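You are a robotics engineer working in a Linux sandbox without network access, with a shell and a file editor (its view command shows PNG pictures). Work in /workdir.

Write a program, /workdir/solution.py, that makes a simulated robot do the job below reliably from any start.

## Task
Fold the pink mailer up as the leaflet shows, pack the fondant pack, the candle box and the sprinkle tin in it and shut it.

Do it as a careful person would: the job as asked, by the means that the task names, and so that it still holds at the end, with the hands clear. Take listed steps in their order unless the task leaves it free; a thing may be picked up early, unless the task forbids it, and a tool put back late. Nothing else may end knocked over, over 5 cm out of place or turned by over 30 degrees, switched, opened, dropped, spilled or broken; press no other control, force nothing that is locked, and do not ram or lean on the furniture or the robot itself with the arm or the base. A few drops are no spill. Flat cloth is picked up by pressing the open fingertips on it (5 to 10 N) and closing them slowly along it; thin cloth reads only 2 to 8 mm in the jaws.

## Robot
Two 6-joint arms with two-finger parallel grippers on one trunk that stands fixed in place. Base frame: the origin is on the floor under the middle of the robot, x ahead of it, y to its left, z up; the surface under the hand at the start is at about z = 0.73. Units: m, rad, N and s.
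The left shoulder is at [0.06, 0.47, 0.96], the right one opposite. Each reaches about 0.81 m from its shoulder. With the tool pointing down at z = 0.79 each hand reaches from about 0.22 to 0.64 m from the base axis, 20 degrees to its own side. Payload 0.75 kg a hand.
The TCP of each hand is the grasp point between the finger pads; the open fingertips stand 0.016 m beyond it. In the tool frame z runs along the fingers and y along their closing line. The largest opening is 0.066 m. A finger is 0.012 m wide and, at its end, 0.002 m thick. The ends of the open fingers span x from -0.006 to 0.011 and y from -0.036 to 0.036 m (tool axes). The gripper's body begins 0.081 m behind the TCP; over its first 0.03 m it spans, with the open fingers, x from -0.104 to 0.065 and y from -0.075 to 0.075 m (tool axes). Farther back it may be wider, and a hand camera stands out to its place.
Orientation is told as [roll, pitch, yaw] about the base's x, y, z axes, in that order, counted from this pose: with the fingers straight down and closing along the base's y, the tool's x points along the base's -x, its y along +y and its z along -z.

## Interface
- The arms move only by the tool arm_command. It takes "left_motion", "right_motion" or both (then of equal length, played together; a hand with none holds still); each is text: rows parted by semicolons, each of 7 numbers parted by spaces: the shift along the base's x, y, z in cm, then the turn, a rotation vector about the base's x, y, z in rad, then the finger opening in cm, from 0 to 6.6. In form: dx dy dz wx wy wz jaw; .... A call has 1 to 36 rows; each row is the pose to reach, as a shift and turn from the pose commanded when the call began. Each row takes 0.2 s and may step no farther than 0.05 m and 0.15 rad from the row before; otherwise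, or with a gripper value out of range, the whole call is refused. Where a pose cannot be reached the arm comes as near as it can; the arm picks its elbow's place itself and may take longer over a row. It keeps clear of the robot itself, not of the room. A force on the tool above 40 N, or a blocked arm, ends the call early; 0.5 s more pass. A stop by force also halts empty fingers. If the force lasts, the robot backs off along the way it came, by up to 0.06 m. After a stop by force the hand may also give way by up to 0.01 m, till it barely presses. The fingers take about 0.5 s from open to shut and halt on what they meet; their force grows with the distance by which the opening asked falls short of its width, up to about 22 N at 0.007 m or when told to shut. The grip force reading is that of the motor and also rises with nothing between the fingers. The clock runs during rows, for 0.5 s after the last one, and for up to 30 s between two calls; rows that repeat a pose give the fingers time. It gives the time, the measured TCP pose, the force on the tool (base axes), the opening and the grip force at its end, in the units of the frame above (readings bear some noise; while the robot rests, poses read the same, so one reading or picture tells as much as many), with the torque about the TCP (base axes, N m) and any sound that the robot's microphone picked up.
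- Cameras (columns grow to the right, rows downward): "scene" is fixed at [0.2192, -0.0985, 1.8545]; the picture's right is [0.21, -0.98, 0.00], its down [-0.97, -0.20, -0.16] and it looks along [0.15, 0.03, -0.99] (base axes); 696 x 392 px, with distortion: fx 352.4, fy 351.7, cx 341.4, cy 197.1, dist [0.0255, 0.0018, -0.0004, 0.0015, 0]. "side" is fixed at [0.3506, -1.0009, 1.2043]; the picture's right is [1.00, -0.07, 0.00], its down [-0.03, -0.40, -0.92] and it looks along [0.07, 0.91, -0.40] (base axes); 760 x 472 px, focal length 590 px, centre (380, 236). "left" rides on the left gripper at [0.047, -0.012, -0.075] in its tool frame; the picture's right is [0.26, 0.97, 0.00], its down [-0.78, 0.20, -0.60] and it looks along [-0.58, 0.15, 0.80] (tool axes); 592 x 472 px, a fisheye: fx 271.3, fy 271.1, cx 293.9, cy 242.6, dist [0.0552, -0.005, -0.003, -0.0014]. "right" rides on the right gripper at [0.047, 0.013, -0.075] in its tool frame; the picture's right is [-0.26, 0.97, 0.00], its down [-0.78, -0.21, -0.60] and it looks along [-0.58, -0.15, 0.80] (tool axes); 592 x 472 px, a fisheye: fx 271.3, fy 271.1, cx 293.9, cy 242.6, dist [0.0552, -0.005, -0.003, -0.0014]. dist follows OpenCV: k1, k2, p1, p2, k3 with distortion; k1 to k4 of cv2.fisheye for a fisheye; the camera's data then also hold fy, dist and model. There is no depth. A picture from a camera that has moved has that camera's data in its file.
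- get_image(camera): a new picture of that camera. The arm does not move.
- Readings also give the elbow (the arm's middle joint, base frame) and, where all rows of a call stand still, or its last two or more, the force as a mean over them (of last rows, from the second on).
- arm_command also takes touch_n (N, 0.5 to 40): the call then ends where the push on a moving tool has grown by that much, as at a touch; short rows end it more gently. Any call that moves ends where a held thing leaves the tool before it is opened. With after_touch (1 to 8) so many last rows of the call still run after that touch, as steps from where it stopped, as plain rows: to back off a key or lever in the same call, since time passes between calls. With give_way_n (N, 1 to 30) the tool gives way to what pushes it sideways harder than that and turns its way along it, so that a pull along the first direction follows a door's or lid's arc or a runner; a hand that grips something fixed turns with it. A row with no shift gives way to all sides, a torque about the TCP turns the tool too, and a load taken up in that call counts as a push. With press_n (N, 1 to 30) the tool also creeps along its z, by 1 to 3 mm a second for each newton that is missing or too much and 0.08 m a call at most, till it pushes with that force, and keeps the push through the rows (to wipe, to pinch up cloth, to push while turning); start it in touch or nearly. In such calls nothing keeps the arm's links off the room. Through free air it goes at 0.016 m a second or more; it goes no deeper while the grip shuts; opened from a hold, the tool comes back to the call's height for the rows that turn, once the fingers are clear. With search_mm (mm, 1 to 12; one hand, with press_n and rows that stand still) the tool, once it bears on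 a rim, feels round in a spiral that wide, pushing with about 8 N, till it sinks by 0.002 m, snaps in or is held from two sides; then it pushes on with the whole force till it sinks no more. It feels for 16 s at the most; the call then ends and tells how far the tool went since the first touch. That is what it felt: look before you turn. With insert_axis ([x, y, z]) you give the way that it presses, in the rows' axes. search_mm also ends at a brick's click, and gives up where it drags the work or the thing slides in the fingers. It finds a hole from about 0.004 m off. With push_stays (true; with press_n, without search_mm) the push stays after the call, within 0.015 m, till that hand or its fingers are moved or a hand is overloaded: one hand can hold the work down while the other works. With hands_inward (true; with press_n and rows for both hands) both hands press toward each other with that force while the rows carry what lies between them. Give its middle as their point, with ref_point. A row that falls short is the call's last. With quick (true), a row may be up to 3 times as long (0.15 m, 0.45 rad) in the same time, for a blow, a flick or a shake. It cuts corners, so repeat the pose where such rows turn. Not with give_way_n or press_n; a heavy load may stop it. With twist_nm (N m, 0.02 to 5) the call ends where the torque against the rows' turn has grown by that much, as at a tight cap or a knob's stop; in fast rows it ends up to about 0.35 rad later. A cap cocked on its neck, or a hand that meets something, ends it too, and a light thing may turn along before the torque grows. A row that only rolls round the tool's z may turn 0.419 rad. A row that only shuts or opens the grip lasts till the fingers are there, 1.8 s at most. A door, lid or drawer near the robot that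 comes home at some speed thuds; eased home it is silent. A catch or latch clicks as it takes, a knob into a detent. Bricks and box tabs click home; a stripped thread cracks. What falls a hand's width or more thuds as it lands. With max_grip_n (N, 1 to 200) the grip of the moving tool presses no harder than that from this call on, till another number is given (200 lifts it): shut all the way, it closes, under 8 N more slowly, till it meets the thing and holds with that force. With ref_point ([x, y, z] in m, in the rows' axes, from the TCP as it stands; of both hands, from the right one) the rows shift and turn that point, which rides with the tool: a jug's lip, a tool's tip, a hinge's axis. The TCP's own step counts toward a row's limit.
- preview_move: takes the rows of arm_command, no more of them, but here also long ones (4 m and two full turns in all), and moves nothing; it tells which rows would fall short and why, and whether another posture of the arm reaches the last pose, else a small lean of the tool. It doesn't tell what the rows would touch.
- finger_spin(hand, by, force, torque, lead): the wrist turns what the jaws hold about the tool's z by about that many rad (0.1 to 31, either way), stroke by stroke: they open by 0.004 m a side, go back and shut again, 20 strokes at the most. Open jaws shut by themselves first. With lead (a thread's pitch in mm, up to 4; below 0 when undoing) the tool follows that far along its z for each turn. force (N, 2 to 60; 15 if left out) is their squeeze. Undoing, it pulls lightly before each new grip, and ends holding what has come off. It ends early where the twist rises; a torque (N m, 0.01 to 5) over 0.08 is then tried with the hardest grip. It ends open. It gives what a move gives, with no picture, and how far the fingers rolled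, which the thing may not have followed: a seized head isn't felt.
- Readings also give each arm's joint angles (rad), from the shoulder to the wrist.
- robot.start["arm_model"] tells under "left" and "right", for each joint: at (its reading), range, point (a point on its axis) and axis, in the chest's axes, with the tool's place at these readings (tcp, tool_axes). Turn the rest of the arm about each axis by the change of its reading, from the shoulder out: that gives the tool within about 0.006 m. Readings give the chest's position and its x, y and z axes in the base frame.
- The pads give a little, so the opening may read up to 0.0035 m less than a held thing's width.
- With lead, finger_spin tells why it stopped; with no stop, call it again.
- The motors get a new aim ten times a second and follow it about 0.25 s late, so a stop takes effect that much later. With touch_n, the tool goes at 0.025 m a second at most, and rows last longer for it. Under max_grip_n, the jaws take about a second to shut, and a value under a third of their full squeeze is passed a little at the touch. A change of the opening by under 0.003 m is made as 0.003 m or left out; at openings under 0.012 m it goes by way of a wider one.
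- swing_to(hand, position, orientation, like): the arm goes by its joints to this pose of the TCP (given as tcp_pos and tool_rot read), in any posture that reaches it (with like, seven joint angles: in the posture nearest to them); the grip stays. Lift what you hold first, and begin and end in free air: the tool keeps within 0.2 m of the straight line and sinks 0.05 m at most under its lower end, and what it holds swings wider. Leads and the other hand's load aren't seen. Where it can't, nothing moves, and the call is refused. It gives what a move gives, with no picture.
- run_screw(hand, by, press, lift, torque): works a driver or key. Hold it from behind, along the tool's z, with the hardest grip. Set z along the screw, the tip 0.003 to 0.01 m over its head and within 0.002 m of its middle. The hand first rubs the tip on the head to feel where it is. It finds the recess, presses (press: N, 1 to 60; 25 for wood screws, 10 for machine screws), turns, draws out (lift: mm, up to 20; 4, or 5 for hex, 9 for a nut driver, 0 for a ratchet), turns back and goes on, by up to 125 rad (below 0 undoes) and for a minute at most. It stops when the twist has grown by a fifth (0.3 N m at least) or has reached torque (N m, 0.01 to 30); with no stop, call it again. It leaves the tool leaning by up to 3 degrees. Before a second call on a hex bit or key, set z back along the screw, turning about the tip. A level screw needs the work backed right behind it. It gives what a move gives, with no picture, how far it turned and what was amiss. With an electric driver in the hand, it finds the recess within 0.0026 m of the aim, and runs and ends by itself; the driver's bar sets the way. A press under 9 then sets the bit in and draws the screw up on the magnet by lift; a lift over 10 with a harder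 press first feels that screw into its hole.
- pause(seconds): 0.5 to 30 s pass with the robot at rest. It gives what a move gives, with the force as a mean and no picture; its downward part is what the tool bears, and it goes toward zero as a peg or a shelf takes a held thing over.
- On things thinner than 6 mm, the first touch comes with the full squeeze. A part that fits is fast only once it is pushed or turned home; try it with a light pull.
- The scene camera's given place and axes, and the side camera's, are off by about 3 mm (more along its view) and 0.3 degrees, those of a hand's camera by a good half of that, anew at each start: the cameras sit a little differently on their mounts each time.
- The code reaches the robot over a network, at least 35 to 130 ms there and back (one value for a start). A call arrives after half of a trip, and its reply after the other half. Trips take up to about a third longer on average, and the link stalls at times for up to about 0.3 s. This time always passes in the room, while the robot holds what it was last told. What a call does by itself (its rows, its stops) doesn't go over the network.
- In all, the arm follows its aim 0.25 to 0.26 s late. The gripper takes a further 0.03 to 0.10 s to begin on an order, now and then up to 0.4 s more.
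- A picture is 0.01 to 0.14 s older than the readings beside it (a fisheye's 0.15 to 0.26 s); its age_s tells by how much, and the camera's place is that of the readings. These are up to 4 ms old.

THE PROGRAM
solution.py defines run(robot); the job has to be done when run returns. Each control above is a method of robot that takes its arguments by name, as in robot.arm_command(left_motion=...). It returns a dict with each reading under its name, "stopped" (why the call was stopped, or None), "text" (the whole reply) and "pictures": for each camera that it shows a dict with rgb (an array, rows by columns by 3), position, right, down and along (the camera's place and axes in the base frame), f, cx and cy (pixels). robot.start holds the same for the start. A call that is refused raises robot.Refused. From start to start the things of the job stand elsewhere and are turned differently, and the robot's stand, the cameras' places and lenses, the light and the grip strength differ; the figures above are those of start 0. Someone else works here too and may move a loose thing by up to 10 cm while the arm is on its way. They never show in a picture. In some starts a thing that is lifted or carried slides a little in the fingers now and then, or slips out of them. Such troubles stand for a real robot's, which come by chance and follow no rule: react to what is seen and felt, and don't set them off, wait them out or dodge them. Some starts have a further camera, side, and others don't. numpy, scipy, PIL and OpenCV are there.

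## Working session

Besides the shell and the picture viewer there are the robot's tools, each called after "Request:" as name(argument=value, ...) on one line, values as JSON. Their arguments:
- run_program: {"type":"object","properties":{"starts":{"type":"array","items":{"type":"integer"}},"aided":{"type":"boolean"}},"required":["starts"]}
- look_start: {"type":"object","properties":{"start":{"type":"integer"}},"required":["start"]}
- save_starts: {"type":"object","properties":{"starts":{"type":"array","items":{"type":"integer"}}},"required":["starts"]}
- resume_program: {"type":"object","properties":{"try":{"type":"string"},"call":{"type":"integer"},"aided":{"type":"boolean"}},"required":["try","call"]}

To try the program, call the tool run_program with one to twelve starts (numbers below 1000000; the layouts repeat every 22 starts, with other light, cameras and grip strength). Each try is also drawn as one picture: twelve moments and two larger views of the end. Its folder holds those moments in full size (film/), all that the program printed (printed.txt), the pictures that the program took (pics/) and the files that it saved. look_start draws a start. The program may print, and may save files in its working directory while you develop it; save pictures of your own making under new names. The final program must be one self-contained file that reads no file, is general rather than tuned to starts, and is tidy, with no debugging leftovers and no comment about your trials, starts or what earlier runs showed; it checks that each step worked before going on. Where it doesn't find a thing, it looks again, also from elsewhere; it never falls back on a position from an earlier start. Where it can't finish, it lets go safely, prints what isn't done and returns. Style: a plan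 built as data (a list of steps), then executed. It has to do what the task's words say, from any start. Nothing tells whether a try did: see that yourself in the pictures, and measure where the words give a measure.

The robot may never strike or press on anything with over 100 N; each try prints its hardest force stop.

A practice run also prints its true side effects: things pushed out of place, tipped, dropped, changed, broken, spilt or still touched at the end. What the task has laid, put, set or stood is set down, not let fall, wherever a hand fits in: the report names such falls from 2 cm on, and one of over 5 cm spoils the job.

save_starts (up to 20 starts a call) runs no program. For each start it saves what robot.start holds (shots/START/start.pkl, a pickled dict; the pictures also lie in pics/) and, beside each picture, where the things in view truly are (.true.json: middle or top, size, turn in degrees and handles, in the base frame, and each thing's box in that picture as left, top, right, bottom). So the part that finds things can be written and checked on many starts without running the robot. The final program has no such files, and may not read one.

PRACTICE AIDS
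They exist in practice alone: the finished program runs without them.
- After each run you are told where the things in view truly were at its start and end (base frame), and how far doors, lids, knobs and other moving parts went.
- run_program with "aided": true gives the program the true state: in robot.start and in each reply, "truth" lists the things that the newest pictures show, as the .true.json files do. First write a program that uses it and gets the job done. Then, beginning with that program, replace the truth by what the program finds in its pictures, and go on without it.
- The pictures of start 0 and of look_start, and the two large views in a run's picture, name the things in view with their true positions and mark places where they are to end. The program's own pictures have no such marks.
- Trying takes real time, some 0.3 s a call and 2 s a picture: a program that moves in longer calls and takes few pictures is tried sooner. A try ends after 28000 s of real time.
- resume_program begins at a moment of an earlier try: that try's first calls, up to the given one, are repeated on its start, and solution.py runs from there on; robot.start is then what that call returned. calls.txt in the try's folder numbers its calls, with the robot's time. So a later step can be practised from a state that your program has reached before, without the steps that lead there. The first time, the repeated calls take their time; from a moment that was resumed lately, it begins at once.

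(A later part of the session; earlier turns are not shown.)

```bash
cd /workdir && ls && cat build1.sh && cat last.sh
```

```text
an1.py
an2.py
an3.py
build0.sh
build1.sh
camlib.py
crop.py
e.py
fit0.py
kin.py
last.sh
lay.py
lib0.py
lib1.py
lib2.py
log.txt
mock.py
model.py
mont.py
pics
rec.pkl
runs
shots
solution.py
start0
v
( cat camlib.py model.py kin.py; sed -e '/^from camlib/d' -e '/^from model/d' -e '/^if __name__/,$d' fit0.py; cat lib2.py; cat $1 ) > solution.py
d=$(ls -d /workdir/runs/* | sort -V | tail -1); cat $d/log.txt $d/printed.txt
```

```bash
cd /workdir && cat camlib.py model.py fit0.py kin.py
```

```text
import numpy as np, cv2, json
from scipy.spatial.transform import Rotation as Rot
def loadpic(path):
    d=json.load(open(path[:-4]+'.json')); d={k:(np.array(v) if isinstance(v,list) else v) for k,v in d.items()}
    d['rgb']=cv2.imread(path)[:,:,::-1].copy(); return d
def camR(p):
    R=np.array([p['right'],p['down'],p['along']],float).T
    u,_,v=np.linalg.svd(R); return u@v
def projc(p,Q):
    x,y,z=Q[...,0],Q[...,1],Q[...,2]; m=p.get('model'); fx=p['f']; fy=p.get('fy',fx)
    if m=='fisheye':
        r=np.hypot(x,y)+1e-12; t=np.arctan2(r,z); k=p['dist']; t2=t*t
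        td=t*(1+t2*(k[0]+t2*(k[1]+t2*(k[2]+t2*k[3])))); a,b=td*x/r,td*y/r
    else:
        a,b=x/z,y/z
        if m=='radial':
            k1,k2,p1,p2,k3=p['dist']; r2=a*a+b*b; s=1+r2*(k1+r2*(k2+r2*k3))
            a,b=a*s+2*p1*a*b+p2*(r2+2*a*a),b*s+p1*(r2+2*b*b)+2*p2*a*b
    return np.stack([fx*a+p['cx'],fy*b+p['cy']],-1)
def proj(p,P,R=None,t=None):
    R=camR(p) if R is None else R; t=p['position'] if t is None else t
    return projc(p,(np.asarray(P,float)-t)@R)
def rectify(p,c,a,u0,u1,v0,v1,res=0.0005,z=0.733,R=None,t=None):
    u=np.arange(u1,u0,-res); v=np.arange(v1,v0,-res); V,U=np.meshgrid(v,u)
    P=np.stack([c[0]+U*np.cos(a)-V*np.sin(a),c[1]+U*np.sin(a)+V*np.cos(a),U*0+z],-1)
    q=proj(p,P,R,t).astype(np.float32)
    return cv2.remap(p['rgb'],q[...,0],q[...,1],cv2.INTER_CUBIC)
import numpy as np, cv2, math
from scipy.spatial.transform import Rotation as Rot
HALF=0.0014
def _arc(cu,cv,r,a0,a1,n=4): return [(cu+r*math.cos(a),cv+r*math.sin(a)) for a in np.radians(np.linspace(a0,a1,n+1))]
def _panels():
    P={'base':(None,(0,0),(0,1),[(-.059,-.093),(.059,-.093),(.059,.093),(-.059,.093)]),
       'front':('base',(-.059,0),(0,1),[(-.059,-.09),(-.059,.09),(-.132,.09)]+_arc(-.132,0,.0105,90,-90)+[(-.132,-.09)]),
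       'back':('base',(.059,0),(0,-1),[(.059,-.09),(.132,-.09),(.132,.09),(.059,.09)]),
       'lid':('back',(.132,0),(0,-1),[(.132,-.082),(.2467,-.082),(.2467,.082),(.132,.082)]),
       'tuck':('lid',(.2467,0),(0,-1),[(.2467,-.078)]+_arc(.292,-.056,.022,-90,0)+_arc(.292,.056,.022,0,90)+[(.2467,.078)])}
    ear=[(.0625,.09),(.0625,.141),(.066,.145),(.114,.145),(.128,.12),(.1305,.09)]
    wing=[(.135,.082),(.139,.102),(.148,.117),(.162,.131),(.183,.146),(.218,.146),(.24,.082)]
    for n,s in (('L',1),('R',-1)):
        m=lambda q,k=1:[(k*u,s*v) for u,v in q]
        P['fear'+n]=('front',(0,s*.09),(s,0),m(ear,-1))
        P['bear'+n]=('back',(0,s*.09),(s,0),m(ear))
        P['wing'+n]=('lid',(0,s*.082),(s,0),m(wing))
        P['outer'+n]=('base',(0,s*.093),(s,0),m([(-.0598,.093),(.0598,.093),(.0598,.1663),(-.0598,.1663)]))
        P['top'+n]=('outer'+n,(0,s*.1663),(s,0),m([(-.0565,.1663),(.0565,.1663),(.0565,.173),(-.0565,.173)]))
        P['inner'+n]=('top'+n,(0,s*.173),(s,0),m([(-.0565,.173),(.0565,.173),(.054,.2445),(-.054,.2445)]))
    return P
PANELS=_panels()
from camlib import *
from model import *
from scipy.optimize import least_squares
from scipy.ndimage import map_coordinates as mc
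def flat_outline(step=0.004):
    res=0.0005; im=np.zeros((1200,1200),np.uint8)
    for n,(_,_,_,poly) in PANELS.items():
        q=np.array(poly)/res+[400,600]; cv2.fillPoly(im,[np.round(q*16).astype(np.int32)],1,shift=4)
    P=[];N=[]
    for n,(_,_,_,poly) in PANELS.items():
        q=np.array(poly); s=np.sign(np.sum(q[:,0]*np.roll(q[:,1],-1)-q[:,1]*np.roll(q[:,0],-1)))
        for a,b in zip(q,np.roll(q,-1,0)):
            L=np.linalg.norm(b-a); k=max(1,int(L/step)); nn=s*np.array([b[1]-a[1],a[0]-b[0]])/L
            for t in (np.arange(k)+.5)/k:
                p=a+(b-a)*t; ok=all(im[tuple(np.round((p+nn*d)/res+[400,600]).astype(int)[::-1])]==0 for d in (0.002,0.005,0.008))
                if ok: P.append(p); N.append(nn)
    return np.array(P),np.array(N)
OP,ON=flat_outline()
def pinkness(rgb):
    f=cv2.GaussianBlur(rgb.astype(np.float32),(0,0),0.7)+4; s=f.sum(2)
    return (f[...,0]+f[...,2]-2*f[...,1])/s, s/3
def fitcam(p,c,a,show=None):
    pk,br=pinkness(p['rgb']); Rm=Rot.from_euler('z',a).as_matrix()
    W=np.c_[OP,np.zeros(len(OP))]@Rm.T+[c[0],c[1],0.7329]; Wn=np.c_[ON,np.zeros(len(OP))]@Rm.T
    R0=camR(p); t0=p['position']; x=np.zeros(6)
    pr=lambda x,W: proj(p,W,Rot.from_rotvec(x[3:]).as_matrix()@R0,t0+x[:3])
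    for rng in (30,20,12,8,5,4,3):
        q=pr(x,W); n=pr(x,W+Wn*1e-3)-q; t=pr(x,W+np.cross([0,0,1],Wn)*1e-3)-q; t/=np.linalg.norm(t,axis=1)[:,None]
        n=n-t*(n*t).sum(1)[:,None]; n/=np.linalg.norm(n,axis=1)[:,None]
        d=np.arange(-rng-2,rng+2.1,0.5); S=q[:,None]+d[None,:,None]*n[:,None]
        v=mc(pk,[S[...,1],S[...,0]],order=1,cval=np.nan); b=mc(br,[S[...,1],S[...,0]],order=1,cval=0)
        g=v[:,:-8]-v[:,8:]; g[np.isnan(g)|(b[:,:-8]<55)|(b[:,8:]<55)]=0
        g2=v[:,3:-5]-v[:,5:-3]; g=np.where(g>0.05,g+np.nan_to_num(g2),0)
        i=g.argmax(1); ok=g.max(1)>0.05; tg=q+d[i+4][:,None]*n
        f=lambda x: np.r_[((pr(x,W[ok])-tg[ok])*n[ok]).sum(1),x[:3]/0.02,x[3:]/0.1]
        x=least_squares(f,x,loss='cauchy',f_scale=rng/4).x
    r=f(x)[:-6]
    R=Rot.from_rotvec(x[3:]).as_matrix()@R0; t=t0+x[:3]
    if show:
        im=cv2.resize(p['rgb'][:,:,::-1],None,fx=2,fy=2)
        for k in pr(x,W): cv2.circle(im,tuple(np.round(k*2+.5).astype(int)),1,(0,255,0),-1)
        cv2.imwrite(show,im)
    return x,R,t,ok.sum(),np.median(abs(r))
if __name__=='__main__':
    import glob
    np.set_printoptions(precision=1,suppress=True)
    RC={'left':np.array([[.26,.97,0],[-.78,.2,-.6],[-.58,.15,.8]]).T,'right':np.array([[-.26,.97,0],[-.78,-.21,-.6],[-.58,-.15,.8]]).T}
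    def rep(f,c,a):
        p=loadpic(f); x,R,t,n,r=fitcam(p,c,a,'v/a.png'); h='right' if 'right' in f else 'left'
        tipc=RC[h].T@(np.array([0,0,.016])-[0.047,0.013 if h=='right' else -0.012,-0.075])
        print(f[-30:],n,'%.2f'%r,'cam d',x[:3]*1000,'rot',np.degrees(x[3:]),'tip d',((t+R@tipc)-(p['position']+camR(p)@tipc))*1000)
    for f in sorted(glob.glob('runs/004_start0/pics/0[12]*right.png'))[1:]+sorted(glob.glob('runs/003_start0/pics/01[57]*right.png')): rep(f,(0.299,-0.285),np.radians(-4.85))
    for f in sorted(glob.glob('runs/005_start2/pics/*right.png'))[4:]: rep(f,(0.329,-0.1175),np.radians(-11.6))
import numpy as np, math
from scipy.spatial.transform import Rotation as Rot
JI=[0,1,3,4,5,6]
def rod(a,t):
    K=np.array([[0,-a[2],a[1]],[a[2],0,-a[0]],[-a[1],a[0],0]]); return np.eye(3)+math.sin(t)*K+(1-math.cos(t))*K@K
class Kin:
    def __init__(s,m,chest=(0,0,0.96)):
        s.q0=np.array(m['at'])[JI]; s.pt=np.array(m['point'])[JI]+chest; s.ax=np.array(m['axis'])[JI]; s.ax/=np.linalg.norm(s.ax,axis=1)[:,None]
        s.tcp=np.array(m['tcp'])+chest; u,_,v=np.linalg.svd(np.array(m['tool_axes']).T); s.R=u@v; s.rng=np.array(m['range'])[JI]
    def fk(s,q,jac=False):
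        R=np.eye(3); t=np.zeros(3); P=[];A=[]
        for i in range(6):
            P.append(R@s.pt[i]+t); A.append(R@s.ax[i]); Ri=rod(s.ax[i],q[i]-s.q0[i]); t=t+R@(s.pt[i]-Ri@s.pt[i]); R=R@Ri
        p=R@s.tcp+t
        if jac: P=np.array(P);A=np.array(A); return p,R@s.R,np.vstack([np.cross(A,p-P).T,A.T]),P
        return p,R@s.R
    def ik(s,p,R,q,damp=1e-5,n=40):
        q=np.array(q,float)
        for i in range(n):
            p1,R1,J,_=s.fk(q,True); e=np.r_[p-p1,Rot.from_matrix(R@R1.T).as_rotvec()]
            if np.abs(e).max()<1e-5: break
            d=J.T@np.linalg.solve(J@J.T+damp*np.eye(6),e); q+=d*min(1,0.4/np.abs(d).max())
        return q
```

```bash
cd /workdir && cat lib2.py e.py mock.py
```

```text
import numpy as np, cv2, math, json, os, pickle
from scipy.spatial.transform import Rotation as Rot
np.set_printoptions(precision=4,suppress=True,linewidth=200)
R0=np.diag([-1.,1,-1]); D=math.pi/180; TAB=0.730; TIP=np.array([.0037,0,.016])
def A(*x): return np.array(x,float)
def unit(v): v=np.asarray(v,float); return v/np.linalg.norm(v)
def rpy2R(r): return Rot.from_euler('xyz',r).as_matrix()@R0
def rot(ax,deg): return rod(unit(ax),deg*D)
def rotvec(R): return Rot.from_matrix(R).as_rotvec()
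def tool(az,tilt,roll=0): return rot((0,0,1),az)@rot((0,1,0),-tilt)@rot((0,0,1),roll)@R0
REC=[]; KP=np.array([75,185,210,80,120,20.])
LOG=open('log.txt','w')
def log(*a): print(*a,file=LOG,flush=True)
class Arm:
    def __init__(s,name,start):
        s.n=name; s.K=Kin(start['arm_model'][name]); s.off=np.zeros(6); s.C=np.diag([.015,.015,.015,.04,.04,.04])**2; s.qcal=None
        s.read(start); s.jaw=s.gap; s.sync()
    def read(s,o):
        s.q=np.array(o[s.n+'_joint angles'])[JI]; s.p=np.array(o[s.n+'_tcp_pos']); s.R=rpy2R(o[s.n+'_tool_rot']); s.gap=o[s.n+'_finger_gap']; s.F=np.array(o[s.n+'_ft_force']); s.Tq=np.array(o[s.n+'_wrist_torque'])
        s.q=s.K.ik(s.p,s.R,s.q,damp=1e-3,n=2)
    def sync(s):
        s.cp,s.cR=s.p.copy(),s.R.copy(); s.qd=s.q.copy(); s.side=np.zeros(6); s.bias=np.zeros(6); s.goal=s.true(); s.push=np.zeros(3)
    def true(s):
        p,R=s.K.fk(s.q+s.off); return p+R@TIP,R
    def lag(s,q):
        r=np.linalg.norm((s.K.fk(q,True)[3][4]-s.K.pt[1])[:2])
        return A(.0045,.003+.02*r,.007,.003,.003,.003),A(0,-.033*r,-.009,0,0,0)
    def row(s,tip,R,jaw,F):
        q=s.K.ik(tip-R@TIP,R,s.qd+s.off)-s.off
        s.side=np.clip(s.side+(q-s.qd)/0.0015,-1,1); s.qd=q; s.goal=(tip,R)
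        J=s.K.fk(q,True)[2]; dq=J.T@np.r_[F,np.cross(R@TIP,F)]/KP; s.push=F
        play,sag=s.lag(q); return (*s.K.fk(q+play*s.side+sag+s.bias+dq),jaw)
class Rig:
    def __init__(s,robot):
        s.r=robot; s.o=robot.start; s.T={}; s.arm={h:Arm(h,robot.start) for h in ('left','right')}; s.note(robot.start); s.free={'left':True,'right':True}
    def note(s,o):
        for t in o.get('truth',[]): s.T[t['name'].replace('pink mailer ','')]=t
    def upd(s,o):
        s.o=o
        for a in s.arm.values(): a.read(o)
    def swing(s,h,tip,R):
        a=s.arm[h]; p=tip-R@TIP; s.upd(s.r.swing_to(hand=h,position=list(p),orientation=list(Rot.from_matrix(R@R0).as_euler('xyz')))); a.sync(); a.cp,a.cR=p,R
    def move(s,v=0.04,w=0.13,hold=0,kw={},quiet=False,free=False,**paths):
        """paths: hand -> list of (tip, R, jaw), None = keep; lists of both hands have equal length."""
        rows={h:[] for h in paths}; cur={h:[*s.arm[h].goal,s.arm[h].jaw,s.arm[h].push] for h in paths}
        for i in range(len(next(iter(paths.values())))):
            n=1; seg={}
            for h in paths:
                t=list(paths[h][i])+[None]*3; t=[cur[h][k] if t[k] is None else t[k] for k in range(4)]; t[0]=np.array(t[0],float); t[3]=np.array(t[3],float)
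                rv=rotvec(t[1]@cur[h][1].T); seg[h]=(t,rv)
                n=max(n,math.ceil(np.linalg.norm(t[0]-cur[h][0])/v-1e-6),math.ceil(np.linalg.norm(rv)/w-1e-6),math.ceil(np.linalg.norm(t[3]-cur[h][3])/3-1e-6))
            for h in paths:
                t,rv=seg[h]; c=cur[h]
                for k in range(1,n+1):
                    f=k/n; rows[h].append(s.arm[h].row(c[0]+(t[0]-c[0])*f,Rot.from_rotvec(rv*f).as_matrix()@c[1],c[2]+(t[2]-c[2])*f,c[3]+(t[3]-c[3])*f))
                cur[h]=t
        out={h:[] for h in paths}; last={h:(s.arm[h].cp,s.arm[h].cR) for h in paths}
        for i in range(len(rows[h])):
            n=max(math.ceil(max(np.linalg.norm(rows[g][i][0]-last[g][0])/0.049,np.linalg.norm(rotvec(rows[g][i][1]@last[g][1].T))/0.148,1e-6)) for g in paths)
            for g in paths:
                p,R,j=rows[g][i]; rv=rotvec(R@last[g][1].T)
                out[g]+=[(last[g][0]+(p-last[g][0])*k/n,Rot.from_rotvec(rv*k/n).as_matrix()@last[g][1],j) for k in range(1,n+1)]; last[g]=(p,R)
        rows={g:out[g]+[out[g][-1]]*hold for g in paths}
        while rows[h]:
            n=min(36,len(rows[h]))
            for g in paths:
                for k in range(n):
                    if np.linalg.norm(rotvec(rows[g][k][1]@s.arm[g].cR.T))>2.6: n=k; break
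            a={g+'_motion':';'.join(' '.join('%.4f'%x for x in np.r_[(p-s.arm[g].cp)*100,rotvec(R@s.arm[g].cR.T),min(6.6,max(0,j*100))]) for p,R,j in rows[g][:n]) for g in paths}
            s.upd(s.r.arm_command(**a,**kw))
            for g in paths:
                a=s.arm[g]; a.cp,a.cR,a.jaw=rows[g][n-1]; rows[g]=rows[g][n:]
            if s.o['stopped'] or 'out of reach' in s.o['text']:
                log('STOP',s.o['stopped'],[l for l in s.o['text'].split('\n') if 'out of reach' in l])
                for g in paths: s.arm[g].sync()
                break
        for g in paths:
            a=s.arm[g]; e=a.qd-a.q
            REC.append((g,a.K.ik(a.cp,a.cR,a.q),a.q.copy(),a.K.fk(a.q,True)[2].T@np.r_[a.F,a.Tq],a.side.copy())); pickle.dump(REC,open('rec.pkl','wb'))
            if free and 'mock' not in s.r.start: a.bias+=np.clip(e,-0.02,0.02)*A(1,1,1,0,1,0)*0.8*np.abs(a.side)
            if not quiet: log('%5.1f'%s.o['time_s'],g[0],'uvw',s.uvw(a.true()[0]),'err',(s.Rm.T@(a.true()[0]-a.goal[0])*1000).round(1),'F',a.F,'gap',a.gap,*[l for l in s.o['text'].split('\n') if 'ound' in l])
        return s.o
    def uvw(s,p): return (s.Rm.T@(p-s.c0)*1000).round(1)
    def pic(s,*cams):
        seen={}
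        for c in cams:
            o=s.r.get_image(camera=c); s.note(o)
            for t in o.get('truth',[]): seen[t['name'].replace('pink mailer ','')]=t
        m=s.T.get('pink mailer')
        if m: log('   M',m['centre'],m['yaw'],m['tilt'],{''.join(w[0] for w in k.split()) if k!='lid' else k:round(t['now'],1) for k,t in sorted(seen.items()) if abs(t.get('now',0))>0.6})
        return o['pictures'][cams[-1]]
    def frame(s):
        m=s.T['pink mailer']; s.c0=A(m['centre'][0],m['centre'][1],TAB); s.a=m['yaw']+90; s.Rm=rot((0,0,1),s.a)
    def P(s,u,v,w): return s.c0+s.Rm@A(u,v,w)
    def cal(s,h):
        a=s.arm[h]; p=s.r.get_image(camera=h); s.note(p); p=p['pictures'][h]; s.frame()
        if p is None: return
        pt,Rt=a.K.fk(a.q+a.off); dR=Rt@a.R.T; p=dict(p); Rc=dR@camR(p); p['position']=pt+dR@(p['position']-a.p); p['right'],p['down'],p['along']=Rc.T
        x,R,t,n,r=fitcam(p,s.c0,s.a*D); e=np.r_[t+R@Rc.T@(pt-p['position'])-pt,x[3:]]
        J=a.K.fk(a.q+a.off,True)[2]; a.C=a.C+np.eye(6)*0.004**2
        G=a.C@J.T@np.linalg.inv(J@a.C@J.T+np.diag([3e-4]*3+[4e-3]*3)**2); a.off=a.off+G@e; a.C=a.C-G@J@a.C
        g=a.K.fk(a.qd+a.off); a.goal=(g[0]+g[1]@TIP,g[1])
        log('   cal',h,n,(e[:3]*1000).round(1),(e[3:]/D).round(1),'uvw',s.uvw(a.true()[0]))
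def ori(z,y):
    z=unit(z); y=np.array(y,float); y=unit(y-z*(y@z)); return np.c_[np.cross(y,z),y,z]
def cs(t): return math.cos(t*D),math.sin(t*D)
def press(s,h,shifts,f,axis,**kw):
    a=s.arm[h]; t=';'.join('%.3f %.3f %.3f 0 0 0 %.2f'%(*(np.array(d)*100),a.jaw*100) for d in shifts)
    s.upd(s.r.arm_command(**{h+'_motion':t},press_n=f,insert_axis=list(axis),**kw)); a.sync()
    log('%5.1f'%s.o['time_s'],h[0],'press uvw',s.uvw(a.true()[0]),'F',(s.Rm.T@a.F).round(1),s.o['stopped'],[l for l in s.o['text'].split('\n') if not l.startswith(('left','right','chest','time'))])
Rig.press=press
def run(robot):
    g=Rig(robot); g.pic('side'); g.frame(); V=lambda *f:g.Rm@A(*f); O=A(0,0,0); dz=0
    def lif(u,v,w,t,F=O):
        c,s=cs(t); R=g.Rm@rot((0,0,1),8)@ori((-s,0,-c),(-c,0,s)); return (g.P(u,v,w+dz)+R[:,1]*0.033,R,0.066,F)
    g.swing('right',*lif(0.135,-0.11,0.14,10)[:2]); g.swing('left',g.P(0,0.08,0.14),tool(g.a-90,20,0))
    g.move(left=[(g.P(-0.02,0.05,0.07),tool(g.a-90,30,0))],hold=2,free=True,quiet=True); g.cal('left')
    g.move(left=[(g.P(-0.015,-0.065,0.02),tool(g.a-90,38,0),0.066)],free=True,quiet=True); g.move(left=[(g.P(-0.015,-0.065,0.007),),(None,None,None,V(3,0,-18))],v=0.008)
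    g.move(right=[lif(0.135,-0.11,0.06,10)],hold=2,free=True,quiet=True); g.cal('right')
    g.move(right=[lif(0.1325,-0.102,0.012,10)],hold=2,free=True,quiet=True); g.cal('right')
    g.move(right=[lif(0.1325,-0.102,0.0,10)],v=0.003,hold=2); a=g.arm['right']; dz=a.true()[0][2]-a.goal[0][2]
    g.move(right=[lif(0.1325,-0.102,0.0,10)],v=0.001,hold=1)
    g.move(right=[lif(0.128,-0.102,0.0,10),lif(0.128,-0.102,0.0,10,V(-3,0,0))],v=0.001,hold=2); g.pic('side','right')
    g.press('right',[O]*6,14,V(-1,0,0)); g.pic('side','right')
    for k in range(5):
        g.press('right',[V(-0.0005*k*i,0,0.002*i) for i in range(1,6)],14,V(-1,0,0)); g.pic('side','right')
"""dry run of solution.py: ideal tracking, reports reach / plate / table / hand-hand problems. usage: mock.py start"""
import sys,pickle,json,glob,runpy,numpy as np
from scipy.spatial import cKDTree
from scipy.spatial.transform import Rotation as Rot
from kin import *
R0=np.diag([-1.,1,-1])
def box(x,y,z,d=0.012):
    g=[np.linspace(a,b,max(2,int(abs(b-a)/d)+1)) for a,b in (x,y,z)]; P=np.stack(np.meshgrid(*g,indexing='ij'),-1); m=np.ones(P.shape[:3],bool); m[1:-1,1:-1,1:-1]=0; return P[m]
BODY=np.vstack([box((-.03,.03),(-.075,.075),(-.111,-.081)),box((-.104,-.03),(-.025,.025),(-.13,-.081)),box((.03,.065),(-.03,.03),(-.10,-.062)),box((-.03,.03),(-.04,.04),(-.2,-.111))])
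def hand_pts(gap):
    P=[]
    for s in (1,-1):
        for d in np.arange(0,0.098,0.004):
            w=.006+min(d,.06)*.36; t=.002+min(d,.06)*.38
            P+=[(x,s*(gap/2+y),.016-d) for x in np.linspace(-w,w,2+int(w/.004)) for y in (0,t)]
    return np.vstack([P,BODY])
class Mock:
    class Refused(Exception): pass
    def __init__(s,n):
        s.start=pickle.load(open('shots/%d/start.pkl'%n,'rb')); T=[]
        for f in glob.glob('shots/%d/pics/*.true.json'%n): d=json.load(open(f)); T+=d if isinstance(d,list) else d['things']
        s.T=s.start['truth']=T; s.start['mock']=s; s.K={h:Kin(s.start['arm_model'][h]) for h in ('left','right')}
        s.q={h:s.K[h].q0.copy() for h in s.K}; s.gap={h:.066 for h in s.K}; s.c={h:s.K[h].fk(s.q[h]) for h in s.K}; s.t=0; s.n=0
    def out(s):
        o={'stopped':None,'text':'','time_s':s.t,'truth':s.T,'pictures':{c:None for c in ('left','right','side','scene')}}
        for h in s.K:
            p,R=s.K[h].fk(s.q[h]); o.update({h+'_tcp_pos':p,h+'_tool_rot':Rot.from_matrix(R@R0).as_euler('xyz'),h+'_finger_gap':s.gap[h],h+'_ft_force':[0,0,0],h+'_wrist_torque':[0,0,0],h+'_finger_force':0,h+'_joint angles':np.insert(s.q[h],2,0)})
        return o
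    def check(s,hs,bad):
        W={}
        for h in s.K:
            p,R,_,J=s.K[h].fk(s.q[h],True); W[h]=(hand_pts(s.gap[h])@R.T+p,np.vstack([np.linspace(J[2],J[4],12),np.linspace(J[4],J[5],4)]))
        def note(k,v): bad[k]=min(bad.get(k,9e9),round(v))
        for h in hs:
            P,L=W[h]; e=np.linalg.norm(s.K[h].fk(s.q[h])[0]-s.c[h][0])
            r=np.linalg.norm(s.K[h].fk(s.q[h],True)[3][4]-s.K[h].pt[1])
            if e>1e-3 or r>0.59: note(h[0]+' reach',-r*1000)
            if (s.q[h]<s.K[h].rng[:,0]).any() or (s.q[h]>s.K[h].rng[:,1]).any(): bad[h[0]+' limit']=s.q[h].round(2)
            if abs(s.q[h][4])<0.2: note(h[0]+' wrist-singular',abs(s.q[h][4])*57)
            d=np.linalg.norm(np.maximum(np.c_[P[:,0]-.18,np.abs(P[:,2]-.803)-.03],0),axis=1).min()
            if d<0.015: note(h[0]+' plate',d*1000)
            d=P[-len(BODY):,2].min()-.73
            if d<0.012: note(h[0]+' table',d*1000)
        d=min(cKDTree(W['left'][0]).query(W['right'][0])[0].min(),cKDTree(W['left'][1]).query(W['right'][0])[0].min()-.035,cKDTree(W['right'][1]).query(W['left'][0])[0].min()-.035,cKDTree(W['right'][1]).query(W['left'][1])[0].min()-.07)
        if d<0.02: note('hands',d*1000)
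    def rep(s,bad):
        s.n+=1
        if bad:
            f=sys._getframe()
            while f.f_code.co_name in ('rep','arm_command','swing_to','move','swing','go','play','send'): f=f.f_back
            print('call',s.n,f.f_code.co_name,f.f_lineno,bad)
    def arm_command(s,**k):
        rows={h:np.array([[float(x) for x in r.split()] for r in k[h+'_motion'].split(';')]) for h in s.K if h+'_motion' in k}; c0=dict(s.c); bad={}
        for i in range(len(next(iter(rows.values())))):
            for h,r in rows.items():
                p,R=c0[h][0]+r[i,:3]/100,Rot.from_rotvec(r[i,3:6]).as_matrix()@c0[h][1]
                assert np.linalg.norm(p-s.c[h][0])<=.05 and Rot.from_matrix(R@s.c[h][1].T).magnitude()<=.15 and len(r)<=36
                s.c[h]=(p,R); s.q[h]=s.K[h].ik(p,R,s.q[h],damp=1e-4); s.gap[h]=r[i,6]/100
            s.t+=.2
            if i%2==0 or i==len(r)-1: s.check(rows,bad)
        s.t+=.6; s.rep(bad); return s.out()
    def swing_to(s,hand,position,orientation,like=None):
        h=hand; p,R=np.array(position),Rot.from_euler('xyz',orientation).as_matrix()@R0; s.c[h]=(p,R); s.q[h]=s.K[h].ik(p,R,s.q[h] if like is None else np.array(like)[JI],n=100); bad={}; s.check([h],bad); s.rep(bad); s.t+=2; return s.out()
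    def get_image(s,camera): s.n+=1; return s.out()
    def pause(s,seconds): s.n+=1; s.t+=seconds; return s.out()
if __name__=='__main__':
    m=Mock(int(sys.argv[1])); runpy.run_path('solution.py')['run'](m); print('mock time',round(m.t),'calls',m.n)
```

```bash
cd /workdir && ls start0 start0/pics shots/2 shots/2/pics runs/022_start2 && cat lay.py mont.py crop.py && cat runs/022_start2/log.txt
```

```text
runs/022_start2:
calls.txt
film
film.png
log.txt
pics
printed.txt
rec.pkl
solution.py

shots/2:
pics
start.pkl

shots/2/pics:
000_left.json
000_left.png
000_left.true.json
000_right.json
000_right.png
000_right.true.json
000_scene.json
000_scene.png
000_scene.true.json
000_side.json
000_side.png
000_side.true.json

start0:
pics

start0/pics:
000_left.json
000_left.png
000_right.json
000_right.png
000_scene.json
000_scene.png
000_side.json
000_side.png
import json,glob,numpy as np
def layout(n):
    T={}
    for f in glob.glob('/workdir/shots/%d/pics/*.true.json'%n):
        d=json.load(open(f)); T.update({t['name']:t for t in (d if isinstance(d,list) else d['things'])})
    m=T['pink mailer']; b=T.get('goods board')
    if b: c=np.array(b['centre'][:2]); a=np.radians(b['yaw'])
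    else:
        c=np.array(T['fondant pack']['centre'][:2]); d=np.array((T.get('candle box') or T['sprinkle tin'])['centre'][:2])-c; a=np.arctan2(d[1],d[0])+np.pi/2
    R=np.array([[np.cos(a),-np.sin(a)],[np.sin(a),np.cos(a)]])
    return T,m['centre'][:2],m['yaw']+90,c+np.array([[.065,.14],[-.065,.14],[-.065,-.14],[.065,-.14]])@R.T
if __name__=='__main__':
    for n in range(22):
        T,c,a,B=layout(n); i=np.argsort(B[:,1])[:2]; print(n,c,a,B[i].round(3).tolist(),[(k[:4],T[k]['centre'][:2]) for k in ('candle box','sprinkle tin') if k in T])
import sys,glob,cv2,numpy as np
# usage: mont.py pattern cols scale [x0 y0 x1 y1] [run]  (env R=run dir, I=python slice)
import os
d=os.environ.get('R') or sorted(glob.glob('/workdir/runs/*'),key=lambda x:int(os.path.basename(x).split('_')[0]))[-1]
f=sorted(sum([glob.glob(d+'/pics/*%s.png'%p) for p in sys.argv[1].split(',')],[]),key=lambda x:int(os.path.basename(x).split('_')[0]))
f=[x for x in f if not os.path.basename(x).startswith('000')]
if os.environ.get('I'): f=eval('f[%s]'%os.environ['I']) if ':' in os.environ['I'] else [f[i] for i in eval(os.environ['I']+',')]
cols=int(sys.argv[2]); sc=float(sys.argv[3]); ims=[]
for x in f:
    i=cv2.imread(x); hand=x.endswith('left.png') or x.endswith('right.png')
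    if hand: i=cv2.rotate(i,cv2.ROTATE_180)
    elif len(sys.argv)>7: a=[int(k) for k in sys.argv[4:8]]; i=i[a[1]:a[3],a[0]:a[2]]
    i=cv2.resize((255*(i/255.)**0.75).astype(np.uint8),None,fx=sc,fy=sc,interpolation=cv2.INTER_AREA if sc<1 else cv2.INTER_CUBIC)
    if ims and i.shape!=ims[0].shape:
        H,W=ims[0].shape[:2]; k=min(H/i.shape[0],W/i.shape[1]); i=cv2.resize(i,None,fx=k,fy=k,interpolation=cv2.INTER_AREA)[:H,:W]; o=ims[0]*0; o[:i.shape[0],:i.shape[1]]=i; i=o
    cv2.putText(i,os.path.basename(x)[:-4],(3,14),0,0.5,(0,255,255),1); ims.append(i)
while len(ims)%cols: ims.append(ims[0]*0)
o=np.vstack([np.hstack(ims[k:k+cols]) for k in range(0,len(ims),cols)]); cv2.imwrite('/workdir/v/a.png',o); print(d,o.shape)
import cv2,glob,numpy as np,sys
d=sorted(glob.glob('runs/*'))[-1]; f=eval('sorted(glob.glob(d+"/pics/*%s.png"))[%s]'%(sys.argv[1],sys.argv[2])); x0,y0,x1,y1,k,c=map(int,sys.argv[3:9])
o=[cv2.resize((255*(cv2.rotate(cv2.imread(x),cv2.ROTATE_180)[y0:y1,x0:x1]/255.)**.7).astype(np.uint8),None,fx=k,fy=k,interpolation=cv2.INTER_CUBIC) for x in f]
while len(o)%c: o.append(o[0]*0)
cv2.imwrite('v/a.png',np.vstack([np.hstack(o[i:i+c]) for i in range(0,len(o),c)]))
   M [0.278, -0.087, 0.731] -104.0 0 {}
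   cal left 145 [ 0.3 -1.2 -0. ] [ 0.2  0.4 -0.2] uvw [-20.5  50.8  68.4]
  9.1 l uvw [-15.5 -66.6   4.6] err [-0.5 -1.6 -2.4] F [-3.2  4.4 26.1] gap 0.0657
   cal right 239 [ 0.9 -3.3  5.4] [-0.8  1.9 -3.8] uvw [ 102.  -115.9   71.6]
   cal right 200 [-0.3 -1.6  0.4] [-0.2  0.3 -0.1] uvw [ 100.7 -109.    17.5]
 14.0 r uvw [ 100.4 -108.4    9.4] err [ 0.1 -1.8  3.7] F [-4.3 -5.1 14.3] gap 0.0649
 15.6 r uvw [ 100.  -107.9   10.2] err [-0.3 -1.4  0.7] F [-2.  -2.1 -3.4] gap 0.0659
 17.7 r uvw [  98.2 -106.3    9.6] err [2.4 0.2 0.2] F [10.5  3.  -3.8] gap 0.0659
   M [0.279, -0.088, 0.731] -104.0 0 {}
 19.6 r press uvw [  96.8 -105.8   12.8] F [16.5  7.7 -5.1] None []
   M [0.279, -0.088, 0.731] -104.0 0 {'bw': 3.2}
 21.2 r press uvw [  95.2 -106.    22.6] F [16.9  7.  -6.7] None []
   M [0.279, -0.088, 0.731] -105.0 0 {'bw': 11.1, 'rbe': 1.3}
 22.9 r press uvw [  91.3 -106.5   34.2] F [17.6  5.6 -4.1] None []
   M [0.279, -0.088, 0.731] -105.0 0 {'bw': 21.0, 'rbe': 2.8}
 24.5 r press uvw [  85.5 -106.1   46. ] F [18.   4.8 -1.4] None []
   M [0.279, -0.088, 0.731] -105.0 0 {'bw': 31.7, 'rbe': 3.6}
 26.2 r press uvw [  75.3 -105.7   58.7] F [16.8  3.5  2.5] None []
   M [0.279, -0.088, 0.731] -105.0 0 {'bw': 44.7, 'rbe': 4.6, 'rlw': -3.7}
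 27.8 r press uvw [  60.3 -105.5   70.5] F [14.2 -0.5  7. ] None []
   M [0.279, -0.088, 0.731] -105.0 0 {'bw': 60.1, 'lid': -4.0, 'rbe': 5.8, 'rlw': -11.2}
```

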